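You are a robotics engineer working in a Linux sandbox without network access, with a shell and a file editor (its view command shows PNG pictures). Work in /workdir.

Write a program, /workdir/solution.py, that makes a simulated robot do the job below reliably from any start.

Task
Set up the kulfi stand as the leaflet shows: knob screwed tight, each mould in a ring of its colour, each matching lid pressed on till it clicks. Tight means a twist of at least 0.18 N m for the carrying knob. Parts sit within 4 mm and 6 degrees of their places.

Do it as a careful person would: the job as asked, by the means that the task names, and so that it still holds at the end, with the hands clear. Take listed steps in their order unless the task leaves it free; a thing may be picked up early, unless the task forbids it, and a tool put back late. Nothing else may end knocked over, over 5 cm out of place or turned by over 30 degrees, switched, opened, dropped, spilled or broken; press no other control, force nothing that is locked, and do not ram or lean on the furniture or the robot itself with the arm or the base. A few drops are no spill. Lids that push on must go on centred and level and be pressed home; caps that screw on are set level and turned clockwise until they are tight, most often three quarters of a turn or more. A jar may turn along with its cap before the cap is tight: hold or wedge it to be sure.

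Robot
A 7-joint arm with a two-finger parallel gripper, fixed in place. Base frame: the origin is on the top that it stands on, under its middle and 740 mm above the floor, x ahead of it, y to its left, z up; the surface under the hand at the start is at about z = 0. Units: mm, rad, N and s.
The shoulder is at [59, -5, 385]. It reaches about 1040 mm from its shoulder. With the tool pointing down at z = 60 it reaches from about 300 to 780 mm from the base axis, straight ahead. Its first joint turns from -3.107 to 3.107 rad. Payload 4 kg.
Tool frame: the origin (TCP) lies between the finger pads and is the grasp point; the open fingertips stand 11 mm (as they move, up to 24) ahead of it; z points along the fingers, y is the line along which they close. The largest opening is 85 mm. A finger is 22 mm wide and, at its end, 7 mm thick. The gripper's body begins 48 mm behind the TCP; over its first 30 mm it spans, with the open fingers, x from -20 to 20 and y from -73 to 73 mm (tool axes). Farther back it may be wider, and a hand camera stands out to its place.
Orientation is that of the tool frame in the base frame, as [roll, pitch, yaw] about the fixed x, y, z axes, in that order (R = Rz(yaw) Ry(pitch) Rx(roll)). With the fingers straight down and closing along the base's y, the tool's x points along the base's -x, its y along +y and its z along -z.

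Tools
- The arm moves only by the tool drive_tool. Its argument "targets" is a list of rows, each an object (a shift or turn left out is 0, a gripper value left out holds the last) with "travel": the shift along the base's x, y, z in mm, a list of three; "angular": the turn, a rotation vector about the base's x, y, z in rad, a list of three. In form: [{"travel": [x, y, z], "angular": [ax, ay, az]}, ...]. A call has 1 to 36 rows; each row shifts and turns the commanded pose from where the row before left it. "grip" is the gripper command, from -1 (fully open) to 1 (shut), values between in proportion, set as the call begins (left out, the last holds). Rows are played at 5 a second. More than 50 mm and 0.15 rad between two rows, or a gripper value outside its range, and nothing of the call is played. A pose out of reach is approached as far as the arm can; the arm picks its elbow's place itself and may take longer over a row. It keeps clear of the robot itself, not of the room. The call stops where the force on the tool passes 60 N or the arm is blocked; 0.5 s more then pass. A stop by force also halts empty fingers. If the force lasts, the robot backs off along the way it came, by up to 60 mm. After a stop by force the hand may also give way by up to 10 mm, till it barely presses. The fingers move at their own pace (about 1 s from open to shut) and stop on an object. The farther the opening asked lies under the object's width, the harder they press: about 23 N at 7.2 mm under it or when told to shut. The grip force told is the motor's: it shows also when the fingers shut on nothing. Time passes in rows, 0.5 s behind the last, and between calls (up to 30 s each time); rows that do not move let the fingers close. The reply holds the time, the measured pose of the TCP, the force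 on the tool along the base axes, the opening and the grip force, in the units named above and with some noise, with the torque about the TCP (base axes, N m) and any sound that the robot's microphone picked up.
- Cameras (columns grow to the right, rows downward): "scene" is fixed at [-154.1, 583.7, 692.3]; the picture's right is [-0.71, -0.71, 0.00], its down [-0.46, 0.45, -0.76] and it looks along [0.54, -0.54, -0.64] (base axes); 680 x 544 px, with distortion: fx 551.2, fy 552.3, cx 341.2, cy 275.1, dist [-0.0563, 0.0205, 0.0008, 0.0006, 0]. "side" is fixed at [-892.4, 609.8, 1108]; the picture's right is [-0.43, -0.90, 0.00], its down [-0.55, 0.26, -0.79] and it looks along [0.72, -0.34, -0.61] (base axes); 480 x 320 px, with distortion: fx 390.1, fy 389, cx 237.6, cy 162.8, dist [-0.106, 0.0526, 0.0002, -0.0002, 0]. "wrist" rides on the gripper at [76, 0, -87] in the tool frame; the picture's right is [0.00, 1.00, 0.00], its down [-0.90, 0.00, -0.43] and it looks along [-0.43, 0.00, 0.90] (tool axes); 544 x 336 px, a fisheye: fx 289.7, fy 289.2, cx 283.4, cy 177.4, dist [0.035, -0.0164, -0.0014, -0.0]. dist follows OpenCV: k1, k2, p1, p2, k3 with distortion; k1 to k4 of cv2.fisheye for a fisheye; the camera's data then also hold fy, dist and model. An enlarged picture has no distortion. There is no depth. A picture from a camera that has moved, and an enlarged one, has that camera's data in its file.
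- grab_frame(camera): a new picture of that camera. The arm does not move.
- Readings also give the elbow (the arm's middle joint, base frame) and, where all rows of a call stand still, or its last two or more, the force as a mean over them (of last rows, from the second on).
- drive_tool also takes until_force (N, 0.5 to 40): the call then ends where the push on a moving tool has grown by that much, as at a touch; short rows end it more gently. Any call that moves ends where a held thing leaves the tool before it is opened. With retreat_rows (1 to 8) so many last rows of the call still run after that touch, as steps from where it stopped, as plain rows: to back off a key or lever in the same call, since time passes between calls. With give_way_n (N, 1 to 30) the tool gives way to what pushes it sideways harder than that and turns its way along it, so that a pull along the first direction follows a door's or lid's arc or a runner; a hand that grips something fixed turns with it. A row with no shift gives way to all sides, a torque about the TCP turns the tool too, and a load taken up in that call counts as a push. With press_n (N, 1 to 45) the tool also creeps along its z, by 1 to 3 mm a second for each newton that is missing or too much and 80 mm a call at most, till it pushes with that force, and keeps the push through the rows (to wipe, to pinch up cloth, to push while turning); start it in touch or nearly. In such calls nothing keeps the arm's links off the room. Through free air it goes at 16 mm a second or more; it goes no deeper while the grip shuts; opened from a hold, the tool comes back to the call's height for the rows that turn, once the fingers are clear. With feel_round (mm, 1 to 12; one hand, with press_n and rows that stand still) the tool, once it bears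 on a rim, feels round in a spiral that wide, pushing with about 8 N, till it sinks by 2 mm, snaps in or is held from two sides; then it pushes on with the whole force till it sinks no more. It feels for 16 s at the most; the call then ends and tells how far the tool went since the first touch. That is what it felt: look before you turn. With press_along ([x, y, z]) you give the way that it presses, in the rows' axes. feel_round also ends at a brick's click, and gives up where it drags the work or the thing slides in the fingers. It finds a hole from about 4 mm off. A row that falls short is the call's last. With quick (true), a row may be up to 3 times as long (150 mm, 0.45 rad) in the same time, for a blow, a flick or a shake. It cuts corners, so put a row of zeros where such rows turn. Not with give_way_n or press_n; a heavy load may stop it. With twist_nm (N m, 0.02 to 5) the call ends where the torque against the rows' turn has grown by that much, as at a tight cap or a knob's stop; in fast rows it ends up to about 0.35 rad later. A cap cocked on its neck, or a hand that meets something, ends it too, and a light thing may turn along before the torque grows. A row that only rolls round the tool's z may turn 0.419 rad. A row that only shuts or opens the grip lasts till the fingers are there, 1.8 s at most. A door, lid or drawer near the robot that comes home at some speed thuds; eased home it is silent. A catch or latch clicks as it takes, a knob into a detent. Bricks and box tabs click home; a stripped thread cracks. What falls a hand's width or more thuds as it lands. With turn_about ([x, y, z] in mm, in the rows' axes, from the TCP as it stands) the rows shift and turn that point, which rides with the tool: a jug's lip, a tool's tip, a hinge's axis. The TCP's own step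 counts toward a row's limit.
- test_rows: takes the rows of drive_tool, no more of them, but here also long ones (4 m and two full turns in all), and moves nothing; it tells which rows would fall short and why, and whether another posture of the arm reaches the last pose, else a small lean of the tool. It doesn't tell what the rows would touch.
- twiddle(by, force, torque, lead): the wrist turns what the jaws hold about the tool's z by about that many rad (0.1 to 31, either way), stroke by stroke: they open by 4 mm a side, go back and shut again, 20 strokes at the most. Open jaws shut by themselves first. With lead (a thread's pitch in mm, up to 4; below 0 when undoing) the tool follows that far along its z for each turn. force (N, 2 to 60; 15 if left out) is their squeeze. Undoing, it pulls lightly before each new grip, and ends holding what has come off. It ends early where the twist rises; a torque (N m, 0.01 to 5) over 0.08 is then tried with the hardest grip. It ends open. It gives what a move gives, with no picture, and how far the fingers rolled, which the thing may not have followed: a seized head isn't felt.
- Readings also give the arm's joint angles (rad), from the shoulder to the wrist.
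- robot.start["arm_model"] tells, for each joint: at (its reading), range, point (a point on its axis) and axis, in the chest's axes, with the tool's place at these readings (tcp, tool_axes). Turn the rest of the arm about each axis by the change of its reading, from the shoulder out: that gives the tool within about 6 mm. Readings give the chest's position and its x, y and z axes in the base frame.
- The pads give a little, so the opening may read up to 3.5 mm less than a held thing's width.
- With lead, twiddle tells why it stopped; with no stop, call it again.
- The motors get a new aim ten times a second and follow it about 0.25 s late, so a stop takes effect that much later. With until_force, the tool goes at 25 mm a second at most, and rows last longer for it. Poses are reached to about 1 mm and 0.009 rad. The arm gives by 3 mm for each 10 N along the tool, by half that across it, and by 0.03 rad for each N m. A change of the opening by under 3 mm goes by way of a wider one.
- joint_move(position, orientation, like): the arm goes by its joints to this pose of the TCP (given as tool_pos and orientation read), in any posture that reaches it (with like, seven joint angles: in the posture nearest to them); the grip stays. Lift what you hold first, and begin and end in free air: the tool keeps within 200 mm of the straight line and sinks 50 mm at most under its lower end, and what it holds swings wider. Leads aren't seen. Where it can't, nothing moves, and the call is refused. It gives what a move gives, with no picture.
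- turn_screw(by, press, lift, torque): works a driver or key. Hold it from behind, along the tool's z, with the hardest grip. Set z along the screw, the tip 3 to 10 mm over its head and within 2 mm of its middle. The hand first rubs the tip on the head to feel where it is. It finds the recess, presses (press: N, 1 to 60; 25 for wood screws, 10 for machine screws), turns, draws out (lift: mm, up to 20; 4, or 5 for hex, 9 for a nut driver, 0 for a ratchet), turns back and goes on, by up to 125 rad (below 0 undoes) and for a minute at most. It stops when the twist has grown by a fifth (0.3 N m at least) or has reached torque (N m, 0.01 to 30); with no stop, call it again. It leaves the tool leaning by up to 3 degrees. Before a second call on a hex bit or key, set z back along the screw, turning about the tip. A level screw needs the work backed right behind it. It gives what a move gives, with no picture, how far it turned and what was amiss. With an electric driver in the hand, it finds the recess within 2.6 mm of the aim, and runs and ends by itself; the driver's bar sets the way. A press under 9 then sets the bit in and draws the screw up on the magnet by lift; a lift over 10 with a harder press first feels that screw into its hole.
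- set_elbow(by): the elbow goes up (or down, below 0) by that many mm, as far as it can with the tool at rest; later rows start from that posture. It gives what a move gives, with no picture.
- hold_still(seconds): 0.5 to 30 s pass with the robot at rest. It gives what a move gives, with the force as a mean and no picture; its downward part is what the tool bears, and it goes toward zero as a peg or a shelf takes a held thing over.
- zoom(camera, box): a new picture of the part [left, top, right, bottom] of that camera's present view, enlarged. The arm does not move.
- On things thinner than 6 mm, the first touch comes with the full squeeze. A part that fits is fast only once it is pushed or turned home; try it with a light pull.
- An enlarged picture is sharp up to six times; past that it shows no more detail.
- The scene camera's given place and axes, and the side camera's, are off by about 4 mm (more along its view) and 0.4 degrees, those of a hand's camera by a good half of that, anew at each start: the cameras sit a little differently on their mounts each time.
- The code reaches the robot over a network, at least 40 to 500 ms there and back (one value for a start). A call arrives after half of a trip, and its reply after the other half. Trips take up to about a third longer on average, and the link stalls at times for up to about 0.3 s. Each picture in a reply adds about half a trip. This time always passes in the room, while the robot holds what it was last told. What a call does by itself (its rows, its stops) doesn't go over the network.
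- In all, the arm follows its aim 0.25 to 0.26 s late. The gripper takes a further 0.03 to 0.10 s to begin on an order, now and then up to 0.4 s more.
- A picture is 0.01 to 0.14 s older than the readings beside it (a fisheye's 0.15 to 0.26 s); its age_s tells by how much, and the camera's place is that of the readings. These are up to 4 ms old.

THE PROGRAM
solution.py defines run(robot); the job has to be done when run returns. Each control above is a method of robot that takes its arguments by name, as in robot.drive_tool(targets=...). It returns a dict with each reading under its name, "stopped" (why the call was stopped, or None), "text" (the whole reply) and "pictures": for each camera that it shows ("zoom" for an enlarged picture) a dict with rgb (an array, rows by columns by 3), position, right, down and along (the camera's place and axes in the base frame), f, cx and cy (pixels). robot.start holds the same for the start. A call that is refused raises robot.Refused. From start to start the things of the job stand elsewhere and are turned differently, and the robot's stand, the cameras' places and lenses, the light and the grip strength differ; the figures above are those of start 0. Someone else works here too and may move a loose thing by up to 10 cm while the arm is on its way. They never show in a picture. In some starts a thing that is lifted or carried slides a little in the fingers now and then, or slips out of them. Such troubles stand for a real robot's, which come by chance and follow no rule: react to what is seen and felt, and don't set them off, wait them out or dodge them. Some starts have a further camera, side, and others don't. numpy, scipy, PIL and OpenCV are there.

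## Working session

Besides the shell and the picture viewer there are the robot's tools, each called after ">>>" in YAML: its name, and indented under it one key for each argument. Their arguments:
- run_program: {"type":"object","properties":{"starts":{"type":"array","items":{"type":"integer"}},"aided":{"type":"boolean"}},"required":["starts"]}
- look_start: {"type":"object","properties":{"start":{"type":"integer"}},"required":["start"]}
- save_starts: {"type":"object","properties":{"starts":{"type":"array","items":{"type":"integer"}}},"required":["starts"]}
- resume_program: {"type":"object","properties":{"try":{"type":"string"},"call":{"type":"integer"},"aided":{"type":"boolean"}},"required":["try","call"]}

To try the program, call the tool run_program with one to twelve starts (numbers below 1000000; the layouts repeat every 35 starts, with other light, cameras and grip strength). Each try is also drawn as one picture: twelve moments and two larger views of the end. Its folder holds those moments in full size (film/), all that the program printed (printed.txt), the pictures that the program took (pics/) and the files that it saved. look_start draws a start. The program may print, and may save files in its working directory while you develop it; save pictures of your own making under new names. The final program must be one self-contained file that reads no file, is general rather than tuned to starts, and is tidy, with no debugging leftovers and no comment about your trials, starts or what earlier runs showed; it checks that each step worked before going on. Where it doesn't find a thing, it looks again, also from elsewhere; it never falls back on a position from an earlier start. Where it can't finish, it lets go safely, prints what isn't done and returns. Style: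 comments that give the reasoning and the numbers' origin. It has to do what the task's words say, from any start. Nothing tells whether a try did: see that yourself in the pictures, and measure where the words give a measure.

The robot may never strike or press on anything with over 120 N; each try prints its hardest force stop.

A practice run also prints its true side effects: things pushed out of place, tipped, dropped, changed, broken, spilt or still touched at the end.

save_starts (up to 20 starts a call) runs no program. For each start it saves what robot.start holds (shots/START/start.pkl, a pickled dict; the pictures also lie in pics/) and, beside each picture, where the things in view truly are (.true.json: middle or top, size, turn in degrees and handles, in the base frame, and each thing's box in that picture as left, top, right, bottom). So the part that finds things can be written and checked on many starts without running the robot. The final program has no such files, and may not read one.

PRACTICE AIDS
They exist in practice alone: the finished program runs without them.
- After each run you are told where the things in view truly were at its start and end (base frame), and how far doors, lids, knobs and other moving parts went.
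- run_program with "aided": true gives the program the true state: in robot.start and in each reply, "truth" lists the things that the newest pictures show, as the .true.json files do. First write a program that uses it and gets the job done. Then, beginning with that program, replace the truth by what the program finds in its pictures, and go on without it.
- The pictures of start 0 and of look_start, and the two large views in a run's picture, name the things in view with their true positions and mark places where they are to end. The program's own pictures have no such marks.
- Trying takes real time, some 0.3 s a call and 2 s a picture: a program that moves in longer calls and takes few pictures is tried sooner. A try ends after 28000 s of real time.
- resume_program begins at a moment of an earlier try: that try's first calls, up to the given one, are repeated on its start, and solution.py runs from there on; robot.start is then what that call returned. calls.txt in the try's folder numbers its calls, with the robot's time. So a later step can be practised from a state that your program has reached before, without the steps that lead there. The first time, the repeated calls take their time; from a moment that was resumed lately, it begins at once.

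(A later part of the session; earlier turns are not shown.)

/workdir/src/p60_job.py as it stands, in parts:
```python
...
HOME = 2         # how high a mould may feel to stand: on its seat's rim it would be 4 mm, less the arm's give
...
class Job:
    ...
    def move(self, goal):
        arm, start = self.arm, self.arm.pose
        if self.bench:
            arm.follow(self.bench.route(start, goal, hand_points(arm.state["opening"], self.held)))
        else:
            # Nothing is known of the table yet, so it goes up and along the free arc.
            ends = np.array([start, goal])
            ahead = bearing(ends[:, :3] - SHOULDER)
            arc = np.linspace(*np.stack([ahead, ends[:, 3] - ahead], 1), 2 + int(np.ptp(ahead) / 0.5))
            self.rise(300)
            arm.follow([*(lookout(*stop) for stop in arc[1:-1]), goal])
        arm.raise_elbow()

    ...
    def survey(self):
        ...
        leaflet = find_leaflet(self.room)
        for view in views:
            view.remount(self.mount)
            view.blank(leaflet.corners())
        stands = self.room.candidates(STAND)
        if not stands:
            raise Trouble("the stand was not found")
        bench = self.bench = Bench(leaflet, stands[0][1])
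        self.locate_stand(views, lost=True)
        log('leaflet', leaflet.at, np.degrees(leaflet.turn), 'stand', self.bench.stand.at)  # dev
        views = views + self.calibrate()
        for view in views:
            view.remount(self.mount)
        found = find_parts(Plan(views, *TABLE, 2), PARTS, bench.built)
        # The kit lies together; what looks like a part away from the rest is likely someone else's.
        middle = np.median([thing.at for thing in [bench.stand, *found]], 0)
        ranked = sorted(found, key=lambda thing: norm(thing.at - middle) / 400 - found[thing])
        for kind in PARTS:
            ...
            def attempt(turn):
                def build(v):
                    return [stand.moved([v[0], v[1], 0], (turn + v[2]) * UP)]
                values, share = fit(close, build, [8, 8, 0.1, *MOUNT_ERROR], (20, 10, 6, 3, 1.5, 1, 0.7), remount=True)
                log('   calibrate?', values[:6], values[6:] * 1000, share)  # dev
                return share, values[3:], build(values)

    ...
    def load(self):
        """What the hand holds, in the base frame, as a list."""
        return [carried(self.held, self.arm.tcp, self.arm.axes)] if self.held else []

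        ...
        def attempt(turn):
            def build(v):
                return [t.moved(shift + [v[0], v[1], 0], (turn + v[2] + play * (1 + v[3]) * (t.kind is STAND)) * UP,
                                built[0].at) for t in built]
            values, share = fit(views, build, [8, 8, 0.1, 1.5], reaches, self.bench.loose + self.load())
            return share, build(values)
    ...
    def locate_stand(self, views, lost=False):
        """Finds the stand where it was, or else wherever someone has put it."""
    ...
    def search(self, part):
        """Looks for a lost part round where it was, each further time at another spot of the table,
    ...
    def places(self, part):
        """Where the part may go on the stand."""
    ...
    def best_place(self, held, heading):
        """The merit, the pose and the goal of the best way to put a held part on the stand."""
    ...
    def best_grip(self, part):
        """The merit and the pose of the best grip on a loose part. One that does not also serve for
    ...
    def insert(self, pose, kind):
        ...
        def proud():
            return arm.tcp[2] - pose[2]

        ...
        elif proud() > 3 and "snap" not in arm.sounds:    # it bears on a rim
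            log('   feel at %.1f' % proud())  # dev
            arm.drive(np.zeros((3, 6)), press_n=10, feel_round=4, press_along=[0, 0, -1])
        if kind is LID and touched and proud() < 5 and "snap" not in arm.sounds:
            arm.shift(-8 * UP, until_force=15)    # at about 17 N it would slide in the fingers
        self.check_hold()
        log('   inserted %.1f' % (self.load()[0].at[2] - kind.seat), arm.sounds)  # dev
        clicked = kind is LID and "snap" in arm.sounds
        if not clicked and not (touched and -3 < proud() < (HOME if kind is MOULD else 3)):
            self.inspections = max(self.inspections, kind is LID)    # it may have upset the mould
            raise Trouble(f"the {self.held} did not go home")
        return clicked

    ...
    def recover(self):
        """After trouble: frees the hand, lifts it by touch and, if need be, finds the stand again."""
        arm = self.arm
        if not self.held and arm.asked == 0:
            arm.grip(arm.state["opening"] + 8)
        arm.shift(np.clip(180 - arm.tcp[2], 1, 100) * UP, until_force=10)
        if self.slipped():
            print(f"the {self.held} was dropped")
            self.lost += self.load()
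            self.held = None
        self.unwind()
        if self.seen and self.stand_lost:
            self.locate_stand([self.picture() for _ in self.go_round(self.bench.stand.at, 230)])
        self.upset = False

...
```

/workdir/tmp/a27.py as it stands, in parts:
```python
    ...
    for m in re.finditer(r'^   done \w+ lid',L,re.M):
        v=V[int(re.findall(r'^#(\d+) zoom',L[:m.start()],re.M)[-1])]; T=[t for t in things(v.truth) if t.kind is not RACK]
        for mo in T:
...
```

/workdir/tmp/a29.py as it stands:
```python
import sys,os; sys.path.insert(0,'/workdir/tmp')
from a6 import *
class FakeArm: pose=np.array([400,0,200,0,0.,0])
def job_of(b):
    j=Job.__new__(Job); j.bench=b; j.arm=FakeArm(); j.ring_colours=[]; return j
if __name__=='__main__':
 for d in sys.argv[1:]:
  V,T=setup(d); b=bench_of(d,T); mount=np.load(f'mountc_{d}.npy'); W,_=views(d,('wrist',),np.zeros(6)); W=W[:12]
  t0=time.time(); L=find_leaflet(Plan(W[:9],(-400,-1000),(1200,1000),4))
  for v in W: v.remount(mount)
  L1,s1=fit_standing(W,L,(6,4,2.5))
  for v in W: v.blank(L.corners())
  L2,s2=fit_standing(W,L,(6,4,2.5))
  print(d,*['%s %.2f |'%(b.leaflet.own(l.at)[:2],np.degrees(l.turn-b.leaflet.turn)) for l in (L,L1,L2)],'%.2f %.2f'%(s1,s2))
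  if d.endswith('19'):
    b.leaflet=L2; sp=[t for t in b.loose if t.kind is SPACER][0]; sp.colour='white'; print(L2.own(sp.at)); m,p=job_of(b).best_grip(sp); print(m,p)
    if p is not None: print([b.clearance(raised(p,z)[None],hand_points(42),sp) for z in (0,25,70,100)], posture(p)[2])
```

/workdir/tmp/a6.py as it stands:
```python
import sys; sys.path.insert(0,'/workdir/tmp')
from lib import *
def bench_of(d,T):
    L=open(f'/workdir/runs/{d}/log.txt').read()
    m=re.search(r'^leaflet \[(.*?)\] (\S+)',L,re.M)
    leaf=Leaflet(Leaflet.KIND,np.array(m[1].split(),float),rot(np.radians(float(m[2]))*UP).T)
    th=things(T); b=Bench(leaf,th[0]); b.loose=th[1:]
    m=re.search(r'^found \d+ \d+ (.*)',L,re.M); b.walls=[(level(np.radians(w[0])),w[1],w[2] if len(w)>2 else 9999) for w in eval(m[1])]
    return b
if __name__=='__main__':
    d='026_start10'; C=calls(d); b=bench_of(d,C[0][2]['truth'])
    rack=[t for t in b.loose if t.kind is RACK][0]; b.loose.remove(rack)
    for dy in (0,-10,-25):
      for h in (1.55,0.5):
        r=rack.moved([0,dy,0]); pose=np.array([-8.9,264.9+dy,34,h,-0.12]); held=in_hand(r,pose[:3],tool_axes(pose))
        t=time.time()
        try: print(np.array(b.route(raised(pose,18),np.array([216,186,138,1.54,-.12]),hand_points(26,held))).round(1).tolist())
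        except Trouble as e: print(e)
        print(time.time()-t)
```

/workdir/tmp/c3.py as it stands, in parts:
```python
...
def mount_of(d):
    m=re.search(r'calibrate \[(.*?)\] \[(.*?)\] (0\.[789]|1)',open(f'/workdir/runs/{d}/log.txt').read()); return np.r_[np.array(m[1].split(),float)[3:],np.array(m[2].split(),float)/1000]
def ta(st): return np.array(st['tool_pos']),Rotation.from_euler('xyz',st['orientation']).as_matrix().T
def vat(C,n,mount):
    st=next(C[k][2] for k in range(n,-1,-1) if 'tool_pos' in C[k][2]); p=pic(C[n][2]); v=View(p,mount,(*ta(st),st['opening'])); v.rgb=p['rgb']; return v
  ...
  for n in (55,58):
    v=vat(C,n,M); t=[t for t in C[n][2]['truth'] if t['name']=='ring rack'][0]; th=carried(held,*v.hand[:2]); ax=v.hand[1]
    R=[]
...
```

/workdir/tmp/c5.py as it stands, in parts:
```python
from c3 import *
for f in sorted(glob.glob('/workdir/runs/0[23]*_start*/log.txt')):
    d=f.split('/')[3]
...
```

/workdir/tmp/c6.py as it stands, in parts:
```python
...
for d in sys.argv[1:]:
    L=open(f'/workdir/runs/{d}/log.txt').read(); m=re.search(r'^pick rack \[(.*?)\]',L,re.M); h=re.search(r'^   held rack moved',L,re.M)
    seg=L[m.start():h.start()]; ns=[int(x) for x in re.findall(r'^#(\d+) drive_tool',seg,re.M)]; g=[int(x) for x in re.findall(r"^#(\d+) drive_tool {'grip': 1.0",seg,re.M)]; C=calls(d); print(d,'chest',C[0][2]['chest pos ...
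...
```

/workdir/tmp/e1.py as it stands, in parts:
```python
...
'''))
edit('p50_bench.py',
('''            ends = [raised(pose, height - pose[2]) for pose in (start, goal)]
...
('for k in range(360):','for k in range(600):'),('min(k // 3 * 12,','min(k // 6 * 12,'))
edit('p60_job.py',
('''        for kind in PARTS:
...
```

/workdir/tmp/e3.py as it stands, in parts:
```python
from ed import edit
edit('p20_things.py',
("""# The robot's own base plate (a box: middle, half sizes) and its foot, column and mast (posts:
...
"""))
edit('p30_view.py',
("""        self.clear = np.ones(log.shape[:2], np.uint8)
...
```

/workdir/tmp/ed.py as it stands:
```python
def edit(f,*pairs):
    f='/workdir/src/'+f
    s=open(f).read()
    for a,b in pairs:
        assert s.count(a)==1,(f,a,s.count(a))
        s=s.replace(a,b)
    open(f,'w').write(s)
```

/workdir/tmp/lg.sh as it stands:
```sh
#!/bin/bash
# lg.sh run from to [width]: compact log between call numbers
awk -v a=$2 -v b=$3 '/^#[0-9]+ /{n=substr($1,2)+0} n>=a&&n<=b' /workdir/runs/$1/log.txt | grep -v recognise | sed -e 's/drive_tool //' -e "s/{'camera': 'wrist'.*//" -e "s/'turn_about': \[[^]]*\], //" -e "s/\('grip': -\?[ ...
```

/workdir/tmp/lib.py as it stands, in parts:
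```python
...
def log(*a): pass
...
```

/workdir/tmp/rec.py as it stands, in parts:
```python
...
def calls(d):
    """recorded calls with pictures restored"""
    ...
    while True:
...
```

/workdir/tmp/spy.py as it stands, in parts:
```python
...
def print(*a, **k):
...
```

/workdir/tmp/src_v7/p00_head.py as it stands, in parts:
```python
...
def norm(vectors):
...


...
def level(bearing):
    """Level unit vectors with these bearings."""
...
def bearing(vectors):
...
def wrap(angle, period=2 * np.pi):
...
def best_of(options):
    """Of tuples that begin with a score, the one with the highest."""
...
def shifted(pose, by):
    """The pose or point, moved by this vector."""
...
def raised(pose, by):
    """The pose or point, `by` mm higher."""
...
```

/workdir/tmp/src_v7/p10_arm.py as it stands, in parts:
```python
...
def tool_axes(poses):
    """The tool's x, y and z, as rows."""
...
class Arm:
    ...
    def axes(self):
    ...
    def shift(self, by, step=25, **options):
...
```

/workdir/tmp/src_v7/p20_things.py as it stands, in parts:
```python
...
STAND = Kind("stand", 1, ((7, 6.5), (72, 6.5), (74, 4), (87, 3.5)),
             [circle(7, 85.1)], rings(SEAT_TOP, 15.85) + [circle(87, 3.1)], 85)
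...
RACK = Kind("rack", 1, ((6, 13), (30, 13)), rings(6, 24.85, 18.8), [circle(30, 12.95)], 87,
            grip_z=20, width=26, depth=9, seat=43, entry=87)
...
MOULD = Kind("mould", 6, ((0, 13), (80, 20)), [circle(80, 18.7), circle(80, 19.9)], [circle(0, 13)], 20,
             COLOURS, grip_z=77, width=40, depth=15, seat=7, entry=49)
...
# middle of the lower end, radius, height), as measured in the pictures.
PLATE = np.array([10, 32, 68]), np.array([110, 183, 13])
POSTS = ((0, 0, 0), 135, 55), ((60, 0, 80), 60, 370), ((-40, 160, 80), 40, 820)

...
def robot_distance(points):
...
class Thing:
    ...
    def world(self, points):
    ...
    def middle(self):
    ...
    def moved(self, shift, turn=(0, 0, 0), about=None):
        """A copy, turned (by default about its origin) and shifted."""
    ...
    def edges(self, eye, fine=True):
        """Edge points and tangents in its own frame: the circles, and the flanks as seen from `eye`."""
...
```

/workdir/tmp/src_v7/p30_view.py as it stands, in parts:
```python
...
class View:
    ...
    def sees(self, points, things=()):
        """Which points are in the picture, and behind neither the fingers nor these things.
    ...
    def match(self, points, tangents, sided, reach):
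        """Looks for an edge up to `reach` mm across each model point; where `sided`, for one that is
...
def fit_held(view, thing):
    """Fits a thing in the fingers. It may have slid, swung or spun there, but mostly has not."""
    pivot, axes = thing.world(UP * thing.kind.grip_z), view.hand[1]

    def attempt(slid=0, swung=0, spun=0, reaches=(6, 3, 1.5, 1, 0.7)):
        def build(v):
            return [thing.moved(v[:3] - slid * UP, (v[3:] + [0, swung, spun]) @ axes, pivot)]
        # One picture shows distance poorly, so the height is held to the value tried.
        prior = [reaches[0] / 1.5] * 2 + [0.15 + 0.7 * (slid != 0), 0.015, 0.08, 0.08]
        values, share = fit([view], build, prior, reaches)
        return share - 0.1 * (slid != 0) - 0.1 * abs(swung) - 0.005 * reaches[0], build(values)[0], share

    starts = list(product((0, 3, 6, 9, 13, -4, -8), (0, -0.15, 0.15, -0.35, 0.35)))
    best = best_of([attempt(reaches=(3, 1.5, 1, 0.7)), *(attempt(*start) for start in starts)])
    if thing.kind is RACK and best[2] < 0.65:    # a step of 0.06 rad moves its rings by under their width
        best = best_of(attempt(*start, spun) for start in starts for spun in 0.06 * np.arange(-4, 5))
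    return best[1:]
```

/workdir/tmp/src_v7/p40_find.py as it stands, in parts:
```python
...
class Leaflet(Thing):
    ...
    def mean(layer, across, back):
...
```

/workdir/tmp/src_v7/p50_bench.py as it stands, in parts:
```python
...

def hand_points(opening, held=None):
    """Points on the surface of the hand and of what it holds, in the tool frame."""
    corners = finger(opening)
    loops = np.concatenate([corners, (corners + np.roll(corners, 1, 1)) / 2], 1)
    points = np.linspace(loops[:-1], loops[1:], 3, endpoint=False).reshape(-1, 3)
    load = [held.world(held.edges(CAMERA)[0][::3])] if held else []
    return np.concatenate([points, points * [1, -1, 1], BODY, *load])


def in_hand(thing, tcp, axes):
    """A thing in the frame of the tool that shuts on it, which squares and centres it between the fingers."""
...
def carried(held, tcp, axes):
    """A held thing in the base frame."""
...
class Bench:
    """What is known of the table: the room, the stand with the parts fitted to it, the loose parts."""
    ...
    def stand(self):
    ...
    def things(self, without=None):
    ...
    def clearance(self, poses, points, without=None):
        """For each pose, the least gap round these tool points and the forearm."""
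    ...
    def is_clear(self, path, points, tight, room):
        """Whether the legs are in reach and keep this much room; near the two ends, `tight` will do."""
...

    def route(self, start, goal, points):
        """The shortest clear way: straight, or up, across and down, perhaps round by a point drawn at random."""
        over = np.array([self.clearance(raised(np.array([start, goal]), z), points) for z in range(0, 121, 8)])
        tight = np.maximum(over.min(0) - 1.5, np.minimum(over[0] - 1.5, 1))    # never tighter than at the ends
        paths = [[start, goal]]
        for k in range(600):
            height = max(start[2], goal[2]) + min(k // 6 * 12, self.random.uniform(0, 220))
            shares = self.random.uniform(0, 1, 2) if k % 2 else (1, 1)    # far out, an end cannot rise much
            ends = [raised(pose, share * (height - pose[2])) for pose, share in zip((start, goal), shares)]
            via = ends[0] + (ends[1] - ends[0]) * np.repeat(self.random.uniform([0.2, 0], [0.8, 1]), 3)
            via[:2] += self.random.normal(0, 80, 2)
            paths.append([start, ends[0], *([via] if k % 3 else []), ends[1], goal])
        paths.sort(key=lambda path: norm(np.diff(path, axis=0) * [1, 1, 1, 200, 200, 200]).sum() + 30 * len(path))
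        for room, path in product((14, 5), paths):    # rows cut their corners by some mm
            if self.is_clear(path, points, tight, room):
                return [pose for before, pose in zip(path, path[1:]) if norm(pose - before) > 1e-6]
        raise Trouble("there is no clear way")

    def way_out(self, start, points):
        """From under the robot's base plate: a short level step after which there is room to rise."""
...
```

View /workdir/tmp/v.png

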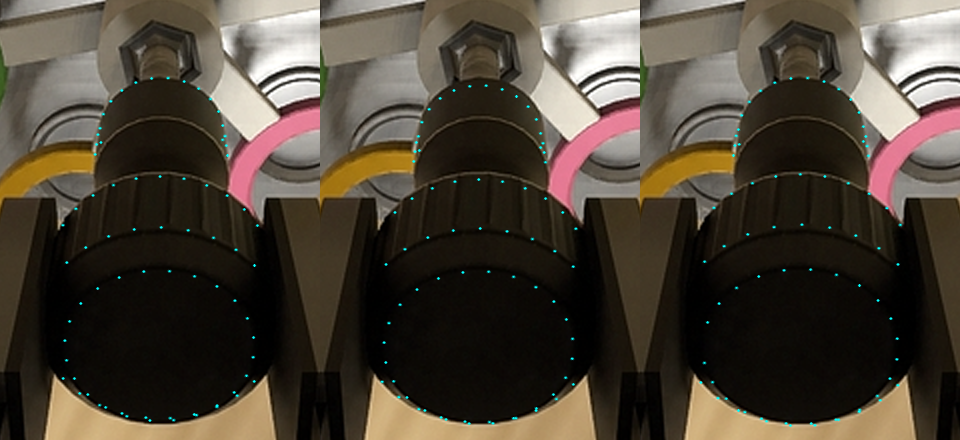

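```bash
cd /workdir; python3 - <<'EOF'
import re,glob,numpy as np,collections
S=collections.defaultdict(list)
for f in sorted(glob.glob('runs/03*_start*/log.txt')):
    d=f.split('/')[1]; n=0; first=False
    for l in open(f):
        if m:=re.match(r'#(\d+)',l): n=int(m[1])
        if l.startswith('pick'): first=True
        if m:=re.match(r'   held (?:\w+ )?(\w+) moved \[(.*?)\] axis \[(.*?)\] (\S+) err \[(.*?)\]',l):
            if first: S[m[1]].append((d,n,np.array(m[2].split(),float),np.array(m[3].split(),float),float(m[4]),np.array(m[5].split(','),float)[:3]))
            first=False
np.set_printoptions(precision=2,suppress=True,linewidth=200)
for k,v in S.items():
    e=np.array([x[5] for x in v]); s=np.array([x[4] for x in v]); mv=np.array([x[2] for x in v])
    print(k,len(v),'share pct',np.percentile(s,[0,10,50,90]),'err z median %.1f'%np.median(e[:,2]),'xy pct',np.percentile(np.hypot(e[:,0],e[:,1]),[50,90,99]),'moved x',np.percentile(mv[:,0],[10,50,90]))
    for x in v:
        if abs(x[5][2])>1.9 or np.hypot(*x[5][:2])>2.6: print('    ',*x)
print([ (x[0][4:],x[4]) for x in S['knob']])
EOF
sh tmp/lg.sh 034_start50 148 170 170 | grep -v "seen\|stand \["
```

```text
spacer 35 share pct [0.72 0.79 0.85 0.95] err z median 0.0 xy pct [0.81 1.51 1.71] moved x [-0.56 -0.04  0.46]
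rack 37 share pct [0.39 0.62 0.73 0.78] err z median -0.4 xy pct [0.86 1.57 6.02] moved x [-0.75 -0.19  0.68]
     030_start28 83 [-1.21 -0.42 -0.24] [0.16 0.02 0.01] 0.41 [ 1.2 -2.4 -0. ]
     030_start28 103 [-0.69 -0.63  3.21] [0.08 0.01 0.  ] 0.39 [-0.8  1.2 -3.2]
     034_start45 55 [ 7.47  0.   -2.18] [-0.33  0.08  0.1 ] 0.49 [ 0.  -7.9 -0.6]
knob 33 share pct [0.85 0.88 0.94 0.97] err z median 0.1 xy pct [0.76 1.2  1.71] moved x [-0.92 -0.39  0.06]
     034_start57 68 [ 1.12 -0.13 -3.58] [ 0.03 -0.    0.  ] 0.92 [ 1.8 -0.3  3.2]
mould 196 share pct [0.64 0.78 0.85 0.93] err z median -0.1 xy pct [0.84 1.71 4.04] moved x [-1.35 -0.46  1.33]
     030_start2 238 [-7.58  0.34 -0.12] [0.1  0.   0.04] 0.81 [-3.  -3.7 -3.1]
     030_start29 173 [ 1.12 -0.5   0.  ] [-0.02  0.    0.  ] 0.8 [ 0.5 -2.6  0.1]
     030_start31 214 [-7.65  0.24 -0.36] [ 0.09 -0.    0.04] 0.85 [-0.9 -3.9 -2.3]
     034_start50 250 [ 8.68 -1.46 -0.25] [-0.08  0.01  0.  ] 0.64 [2.9 6.  2.9]
lid 178 share pct [0.59 0.92 0.96 1.  ] err z median 0.0 xy pct [0.78 1.26 2.23] moved x [-1.05 -0.24  0.78]
     030_start25 313 [-2.92 -0.35 -0.05] [0.06 0.   0.  ] 0.79 [ 0.7  1.7 -3.6]
     030_start28 392 [ 2.82  1.1  -0.37] [-0.33 -0.    0.05] 0.59 [  0.3  -2.9 -45.7]
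     031_start14 302 [-2.77  0.47 -0.05] [ 0.11 -0.    0.01] 0.93 [ 1.7 -1.1 -3.8]
     033_start3 701 [-4.58  1.56  1.62] [-0.17 -0.05  0.08] 0.75 [-6.4  2.8 -1. ]
[('start12', 0.99), ('start2', 0.96), ('start23', 0.94), ('start24', 0.97), ('start25', 0.97), ('start26', 0.97), ('start28', 0.92), ('start29', 0.86), ('start3', 0.99), ('start30', 0.96), ('start31', 0.97), ('start33', 0.97), ('start0', 0.94), ('start14', 0.87), ('start19', 0.97), ('start27', 0.93), ('start28', 0.94), ('start5', 0.92), ('start12', 0.96), ('start19', 0.97), ('start20', 0.9), ('start3', 0.86), ('start31', 0.85), ('start39', 0.96), ('start41', 0.92), ('start43', 0.96), ('start46', 0.94), ('start48', 0.9), ('start50', 0.9), ('start51', 0.92), ('start57', 0.92), ('start67', 0.93), ('start69', 0.97)]
#148 {n: 5, d: [0.6, 1.3, 17.6]} t 274.2 [364.1, 302.0, 220.8] F [-0.5, 0.9, -0.4] Mz -0.05 w 38.1  
#149 zoom 
#150 {n: 18, d: [0.5, -0.0, -40.8]} t 278.6 [363.7, 303.8, 179.7] F [-0.1, 0.0, 0.0] Mz -0.01 w 38.1  
#151 zoom 
#152 {n: 18, d: [0.9, -1.8, 20.3]} t 283.0 [365.5, 301.4, 200.5] F [0.5, -0.6, 0.2] Mz -0.01 w 38.1  
#153 zoom 
   play -0.1 1.7 0.652 | 0.0 1.7 0.653 | 2.0 1.7 0.705 | 2.0 1.7 0.704 | 4.0 1.7 0.652 | 4.0 1.7 0.651 | ([-0.7, 0.2, -0.5, -0.2], {centre: [365.0, 302.0, 44.0], yaw: 2.0
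   fitted black knob [ 0.09 -0.01 -0.16] [-0. -0.] 0.92 err [0.5, 0.1, 0.3]
#154 {grip: -0.36, n: 1, } t 291.9 [365.5, 301.4, 200.5] F [0.1, 0.2, -0.3] Mz 0.03 w 57.8  
pick green mould [487.11 464.45   0.  ] merit 27.4 [487.11 464.45  84.64   2.66   0.     0.  ]
#155 {n: 8, d: [121.6, 163.0, -60.9]} t 294.3 [488.3, 463.0, 139.7] F [0.4, -1.0, 0.4] Mz 0.0 w 57.8  
#156 grab_frame 
#157 {until_force: 6, n: 4, d: [-1.6, 1.1, -32.2]} t 296.9 [486.9, 464.0, 106.4] F [0.2, -0.2, 0.1] Mz -0.03 w 57.8  
#158 {until_force: 6, n: 1, d: [-0.2, 0.1, -21.8]} t 298.3 [486.1, 464.2, 86.3] F [0.8, -0.4, -0.2] Mz -0.01 w 57.8  
#159 {grip: 1.0, n: 1, } t 299.7 [485.8, 464.0, 86.1] F [-0.6, -1.2, 1.1] Mz 0.01 w 38.8  
#160 {n: 3, d: [0.0, 0.0, 18.0]} t 300.9 [486.4, 463.8, 104.4] F [-0.2, -0.1, -0.3] Mz -0.05 w 38.8  
place green mould [425.2  304.75   7.  ] merit 27.4 [424.51 305.11  93.1    2.66  -0.01   0.  ]
#161 {n: 8, d: [-61.9, -158.7, 85.7]} t 303.3 [422.6, 307.3, 189.5] F [-0.1, -1.7, -0.5] Mz 0.0 w 38.8  
#162 zoom 
   held green mould moved [-1.08  0.63 -0.06] axis [ 0.01 -0.01 -0.  ] 0.80 err [0.8, 0.2, -0.5]
#163 {until_force: 6, n: 6, d: [2.4, -3.0, -51.5]} t 307.6 [425.8, 304.1, 138.4] F [0.0, 1.1, -0.5] Mz -0.02 w 38.8  
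#164 {n: 1, d: [-0.8, 0.2, -0.3]} t 308.4 [424.8, 304.4, 138.5] F [1.1, -0.1, -0.5] Mz 0.0 w 38.8  
#165 {until_force: 4, n: 3, d: [0.0, 0.0, -51.5]} t 311.4 [425.6, 303.3, 88.7] F [0.4, 0.1, 0.5] Mz 0.0 w 38.5 stopped in row 3: the force on the tool changed by as much 
   inserted -4.3 
TROUBLE the green mould did not go home
#166 {until_force: 10, n: 4, d: [0.0, 0.0, 91.3]} t 315.6 [424.6, 305.0, 181.5] F [0.3, 0.4, -0.1] Mz -0.02 w 38.5  
place green mould [302.32 300.21   7.  ] merit 27.2 [301.11 300.21  93.04   2.59   0.     0.  ]
#167 {n: 11, d: [-123.5, -4.8, 8.5]} t 319.2 [301.3, 299.9, 187.3] F [-0.3, 0.0, -0.7] Mz 0.0 w 38.5  
#168 zoom 
   held green mould moved [ 2.08  0.34 -4.71] axis [-0.02  0.    0.  ] 0.91 err [0.5, 0.7, -0.0]
#169 {until_force: 6, n: 6, d: [-0.2, -0.0, -54.0]} t 323.5 [301.4, 300.8, 134.3] F [-0.4, -0.3, -0.4] Mz 0.03 w 38.5  
#170 {n: 1, d: [-0.3, -0.7, -0.7]} t 324.3 [301.3, 299.7, 134.0] F [0.2, 0.6, -1.0] Mz -0.01 w 38.5  
```

```bash
cd /workdir/tmp; python3 - <<'EOF'
from ed import edit
edit('p20_things.py',("""PLATE = np.array([10, 32, 68]), np.array([110, 183, 13])
POSTS = ((0, 0, 0), 135, 55), ((60, 0, 80), 60, 370), ((-40, 160, 80), 40, 820)""",
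"""PLATE = np.array([10, 41, 84.5]), np.array([110, 176, 17])
POSTS = ((0, 0, 0), 135, 68), ((60, 0, 100), 60, 350), ((-40, 160, 100), 40, 800)"""))
edit('p50_bench.py',('''def hand_points(opening, held=None):
    """Points on the surface of the hand and of what it holds, in the tool frame."""''',
'''def hand_points(opening, held=None, slide=0):
    """Points on the surface of the hand and of what it holds, in the tool frame; of that,
    also where it would be if it slid out by so much."""'''),
("""    load = [held.world(held.edges(CAMERA)[0][::3])] if held else []
""","""    load = [held.world(held.edges(CAMERA)[0][::3]) + [0, 0, z] for z in {0, slide}] if held else []
"""),
('''    def route(self, start, goal, points):
        """The shortest clear way: straight, or up, across and down, perhaps round by a point drawn at random."""
        over = np.array([self.clearance(raised(np.array([start, goal]), z), points) for z in range(0, 121, 8)])
        tight = np.maximum(over.min(0) - 1.5, np.minimum(over[0] - 1.5, 1))    # never tighter than at the ends
''','''    def route(self, start, goal, opening, held):
        """The shortest clear way: straight, or up, across and down, perhaps round by a point drawn at random."""
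'''),
("""        for room, path in product((14, 5), paths):    # rows cut their corners by some mm
            if self.is_clear(path, points, tight, room):
                return [pose for before, pose in zip(path, path[1:]) if norm(pose - before) > 1e-6]
""","""        # Rows cut their corners by some mm, and a part can slide by as much as the pads overlap it.
        for room, slide in ((14, 15), (5, 0)):
            points = hand_points(opening, held, slide)
            over = np.array([self.clearance(raised(np.array([start, goal]), z), points) for z in range(0, 121, 8)])
            tight = np.maximum(over.min(0) - 1.5, np.minimum(over[0] - 1.5, 1))    # never tighter than at the ends
            for path in paths:
                if self.is_clear(path, points, tight, room):
                    return [pose for before, pose in zip(path, path[1:]) if norm(pose - before) > 1e-6]
"""))
edit('p60_job.py',("""self.bench.route(start, goal, hand_points(arm.state["opening"], self.held))""","""self.bench.route(start, goal, arm.state["opening"], self.held)"""),
("""        self.locate_stand(views, lost=True)
        log('leaflet'""","""        # Until the camera is calibrated, pictures from different sides disagree; so only the best one is used.
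        rim = bench.stand.world(STAND.face[0][:, 0])
        self.locate_stand([max(views, key=lambda view: view.sees(rim).mean() / norm(view.eye - rim).mean())], lost=True)
        log('leaflet'"""),
("""        if not clicked and not (touched and -3 < proud() < (HOME if kind is MOULD else 3)):""",
"""        # Its height in the fingers is known to 3 mm; a knob that had missed its thread would stand 7 mm proud.
        if not clicked and not (touched and proud() < (HOME if kind is MOULD else 5)):"""),
("""        arm.shift(np.clip(180 - arm.tcp[2], 1, 100) * UP, until_force=10)
""","""        goal = arm.tcp[2] + np.clip(180 - arm.tcp[2], 1, 100)
        if arm.shift((goal - arm.tcp[2]) * UP, until_force=10):    # the end of a push also counts as a touch
            arm.shift((goal - arm.tcp[2]) * UP, until_force=10)
"""))
edit('p30_view.py',("""    def attempt(slid=0, swung=0, spun=0, reaches=(6, 3, 1.5, 1, 0.7)):
        def build(v):
            return [thing.moved(v[:3] - slid * UP, (v[3:] + [0, swung, spun]) @ axes, pivot)]""",
"""    def attempt(slid=0, swung=0, spun=0, aside=0, reaches=(6, 3, 1.5, 1, 0.7)):
        def build(v):
            return [thing.moved(v[:3] - slid * UP + aside * axes[0], (v[3:] + [0, swung, spun]) @ axes, pivot)]"""),
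("""    starts = list(product((0, 3, 6, 9, 13, -4, -8), (0, -0.15, 0.15, -0.35, 0.35)))
""","""    starts = product((0, 3, 6, 9, 13, -4, -8), (0, -0.15, 0.15, -0.35, 0.35))
"""),
("""    if thing.kind is RACK and best[2] < 0.65:    # a step of 0.06 rad moves its rings by under their width
        best = best_of(attempt(*start, spun) for start in starts for spun in 0.06 * np.arange(-4, 5))
""","""    # The rack's rings have to be hit to within their width, which may take many more starts.
    for start in np.random.default_rng(0).uniform([-6, -0.45, -0.3, -11], [15, 0.45, 0.3, 11], (800, 4)):
        if thing.kind is RACK and best[2] < 0.65:
            best = best_of([best, attempt(*start)])
"""))
EOF
cat > c11.py <<'EOF'
from c3 import *
import types
for d,n in (('034_start45',55),('034_start45',58),('034_start50',58),('030_start28',83),('030_start28',103),('030_start29',None)):
    C=calls(d); L=open(f'/workdir/runs/{d}/log.txt').read()
    if n is None: n=int(re.findall(r'^#(\d+) zoom',L[:L.index('held rack')],re.M)[-1])
    M=mount_of(d) if d>'031' else np.load(f'mountc_{d}.npy')
    g=max(k for k in range(n) if C[k][1].get('grip')==1.0); T=next(C[k][2]['truth'] for k in range(g,0,-1) if any(t['name']=='ring rack' for t in C[k][2].get('truth') or []))
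    rack=[t for t in things(T) if t.kind is RACK][0]; v=vat(C,n,M); th=carried(in_hand(rack,*ta(C[g][2])),*v.hand[:2]); t=[t for t in C[n][2]['truth'] if t['name']=='ring rack'][0]
    t0=time.time(); f,s=fit_held(v,th); print(d,n,'%.2f'%s,'err',f.middle-t['centre'],'tilt %.1f'%np.degrees(np.arccos(f.axes[2,2])),t['tilt'],'turn err %.1f'%np.degrees(wrap(f.turn-np.radians(t['yaw']),SIXTH)),'%.0fs'%(time.time()-t0),flush=True)
EOF
OMP_NUM_THREADS=1 timeout 500 python3 c11.py
```

```text
034_start45 55 0.81 err [-0.7   0.7  -0.42] tilt 15.8 16 turn err -1.5 4s
034_start45 58 0.82 err [-0.03  0.13 -0.34] tilt 15.9 16 turn err -1.5 12s
034_start50 58 0.76 err [-0.34  0.67  0.26] tilt 19.9 20 turn err -0.1 5s
030_start28 83 0.75 err [ 0.48  0.26 -0.32] tilt 0.3 0 turn err -0.3 2s
030_start28 103 0.74 err [ 0.13 -0.12  0.01] tilt 0.2 0 turn err 0.2 1s
030_start29 66 0.73 err [ 0.89 -0.38 -0.59] tilt 0.5 1 turn err 0.1 1s
```

```bash
cd /workdir/tmp; cat > c12.py <<'EOF'
from c3 import *
from a29 import job_of
ds=sorted(x.split('/')[-1] for x in glob.glob('/workdir/runs/03[0134]_start*'))
for d in ds:
    C=calls(d); Z=[i for i,c in enumerate(C[:40]) if c[0]=='grab_frame'][:9]; W=[vat(C,n,np.zeros(6)) for n in Z]; st=things(C[0][2]['truth'])[0]
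    b=Bench(None,Thing(STAND,st.at*[1,1,0]+[3,-2,0])); j=job_of(b); j.held=None; sh=[]
    f=j.fit_stand
    def spy(*a,**k): r=f(*a,**k); sh.append(r[0]); return r
    j.fit_stand=spy; rim=b.stand.world(STAND.face[0][:,0]); globals()['truth']=lambda *a:0
    import lib; lib.truth=lambda *a:0
    try: j.locate_stand([max(W,key=lambda view: view.sees(rim).mean()/norm(view.eye-rim).mean())],lost=True)
    except Trouble as e: print(e)
    print(d[2:].replace('_start',':'),'%.2f %.0f %.1f |'%(max(sh[-90:]),norm((b.stand.at-st.at)[:2]),np.degrees(wrap(b.stand.turn-st.turn,SIXTH))),end=' ',flush=True)
EOF
OMP_NUM_THREADS=1 timeout 550 python3 c12.py
```

```text
0:12 0.97 1 -0.0 | 0:2 0.96 2 0.2 | 0:23 0.97 3 0.3 | 0:24 0.98 0 0.2 | 0:25 0.96 1 -0.1 | 0:26 0.91 3 -0.3 | 0:28 0.93 4 1.5 | 0:29 0.86 4 -0.3 | 0:3 0.96 3 -0.6 | 0:30 0.96 2 -0.1 | 0:31 0.98 4 -0.2 | 0:33 0.59 2 -1.2 | 1:0 0.96 3 -0.1 | 1:14 0.96 4 0.2 | 1:19 0.89 7 0.3 | 1:27 0.96 4 0.1 | 1:28 0.94 3 0.3 | 1:5 0.98 3 -0.3 | 3:12 0.96 1 0.1 | 3:19 0.93 7 0.9 | 3:20 0.63 5 0.1 | 3:3 0.96 3 -0.6 | 3:31 0.98 4 -0.1 | 3:7 0.96 1 0.1 | 4:36 0.48 5 -0.4 | 4:39 0.94 2 0.4 | 4:41 0.85 3 0.5 | 4:43 0.70 2 1.5 | 4:45 1.00 1 0.1 | 4:46 0.97 4 -0.6 | 4:48 0.87 3 0.5 | 4:50 0.87 3 -0.0 | 4:51 0.97 3 0.6 | 4:57 0.97 2 -0.0 | 4:67 0.99 3 0.6 | 4:69 0.76 1 0.1 | 
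```

```bash
cd /workdir/tmp; cat > c13.py <<'EOF'
# dry planning of the whole job with the true places, for each layout that has a log
from c3 import *
from a29 import job_of
import lib
seen={}
for f in sorted(glob.glob('/workdir/runs/0[23]*_start*/log.txt')):
    d=f.split('/')[3]; L=open(f).read()
    if d>='029' and re.search(r'^found \d+ \d+ \[\(',L,re.M): seen[int(d.split('start')[1])%35]=d
for k,d in sorted(seen.items()):
    if sys.argv[1:] and str(k) not in sys.argv[1:]: continue
    b=bench_of(d,calls(d)[0][2]['truth']); j=job_of(b); j.arm=type('A',(),{})(); j.arm.pose=np.array([*b.stand.at[:2],170,bearing(b.stand.at-SHOULDER),0,0]); t0=time.time(); out=[]
    for n,t in enumerate([t for t in b.loose if t.kind is MOULD]): t.colour=COLOURS[n%3]
    for n,t in enumerate([t for t in b.loose if t.kind is LID]): t.colour=COLOURS[n%3]
    j.ring_colours=list(COLOURS)*2; used=[]; clear=b.is_clear
    def spy(path,points,tight,room):
        r=clear(path,points,tight,room)
        if r: used.append(room)
        return r
    b.is_clear=spy
    for kind in PARTS:
        for part in sorted([t for t in b.loose if t.kind is kind],key=lambda t:norm(t.at-b.stand.at)):
            m,pose=j.best_grip(part)
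            if pose is None: out.append(kind.name+':nogrip'); b.loose.remove(part); continue
            try:
                b.route(j.arm.pose,raised(pose,max(HOVER-pose[2],55)),kind.width+APPROACH,None)
                held=in_hand(part,pose[:3],tool_axes(pose)); b.loose.remove(part); p=raised(pose,18)
                if robot_distance(np.r_[part.middle[:2],PLATE[0][2]])<kind.radius+10: p=b.way_out(p,hand_points(kind.width,held)); out.append(kind.name+':out')
                m2,q,goal=j.best_place(held,p[3])
                if goal is None: out.append(kind.name+':noplace'); goal=j.places(part)[0]
                else:
                    over=146*UP-25*level(q[3]) if kind is LID else 104*UP
                    b.route(p,shifted(q,over-kind.seat*UP),kind.width,held); j.arm.pose=raised(q,75 if kind is not SPACER else 112)
                b.built.append(replace(goal,at=goal.at-7*UP*(kind is KNOB)))
                if m<-5 or used[-1]<14 or used[-2]<14: out.append('%s:%.0f%s'%(kind.name,m,used[-2:]))
            except Trouble as e:
                out.append(kind.name+':NOWAY')
                if part in b.loose: b.loose.remove(part)
                b.built.append(j.places(part)[0])
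    print(k,*out,'%.0fs'%(time.time()-t0),end=' | ',flush=True)
EOF
OMP_NUM_THREADS=1 timeout 570 python3 c13.py
```

```text
0 rack:out 13s | 2 11s | 3 14s | 4 13s | 5 rack:out 15s | 6 13s | 7 15s | 8 12s | 9 mould:-22[14, 14] 16s | 10 rack:out 20s | 11 13s | 12 11s | 13 10s | 14 11s | 15 rack:out mould:-13[14, 14] 14s | 16 15s | 17 13s | 18 14s | 19 spacer:-41[14, 14] 17s | 20 12s | 21 11s | 22 mould:-9[14, 14] 15s | 23 11s | 24 12s | 25 12s | 26 13s | 27 13s | 28 15s | 29 rack:out 16s | 30 12s | 31 mould:-10[14, 14] 12s | 32 15s | 33 lid:NOWAY 33s | 34 12s | 
```

```bash
cd /workdir && ls && ls src tmp | head -120 && cat build.sh && wc -l src/*.py
```

```text
__pycache__
build.sh
pics
runs
shots
solution.py
src
start0
tmp
src:
p00_head.py
p10_arm.py
p20_things.py
p30_view.py
p40_find.py
p50_bench.py
p60_job.py

tmp:
a.png
a1.py
a10.py
a11.py
a12.py
a13.py
a14.py
a15.py
a16.py
a17.py
a18.py
a19.py
a2.py
a20.py
a21.py
a22.py
a23.py
a24.py
a25.py
a26.py
a27.py
a28.py
a29.py
a3.py
a30.py
a31.py
a32.py
a33.py
a4.py
a5.py
a6.py
a7.py
a8.py
a9.py
b.png
b1.py
b2.py
b3.py
b4.py
b5.py
b6.py
b7.py
b8.py
b9.py
c1.py
c10.py
c11.py
c12.py
c13.py
c2.py
c3.py
c4.py
c5.py
c6.py
c7.py
c8.py
c9.py
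devlib.py
e1.py
e2.py
e3.py
e4.py
e5.py
ed.py
ev.sh
exp.py
exp_flip.py
found_031_start5_396.pkl
found_033_start12_191.pkl
found_033_start12_352.pkl
found_033_start20_277.pkl
found_033_start20_297.pkl
found_033_start31_346.pkl
found_033_start31_60.pkl
found_033_start3_194.pkl
found_033_start3_532.pkl
found_033_start7_182.pkl
found_033_start7_96.pkl
geo.py
hand.py
l.txt
lg.sh
lib.py
m0.png
m1.png
m2.png
meas.py
mkexp.sh
mkset.py
mont.py
mount14.npy
mount_029_start15.npy
mount_029_start17.npy
mount_029_start18.npy
mount_029_start19.npy
mount_029_start20.npy
mount_029_start21.npy
mount_029_start4.npy
mount_029_start9.npy
mount_030_start12.npy
mount_030_start2.npy
mount_030_start23.npy
mount_030_start24.npy
mount_030_start25.npy
mount_030_start26.npy
mount_030_start28.npy
mount_030_start29.npy
mount_030_start3.npy
mount_030_start30.npy
mount_030_start31.npy
#!/bin/bash
# build.sh dev ['{"mould":.5}'] | final
cd /workdir
if [ "$1" = final ]; then cat src/p*.py | grep -v '  # dev$' > solution.py; else cat src/p*.py tmp/spy.py | sed "s/^DROP = {}/DROP = ${2:-{\}}/" > solution.py; fi
python3 -m py_compile solution.py && wc -l solution.py
    66 src/p00_head.py
   146 src/p10_arm.py
   167 src/p20_things.py
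   193 src/p30_view.py
   365 src/p40_find.py
   188 src/p50_bench.py
   794 src/p60_job.py
  1919 total
```

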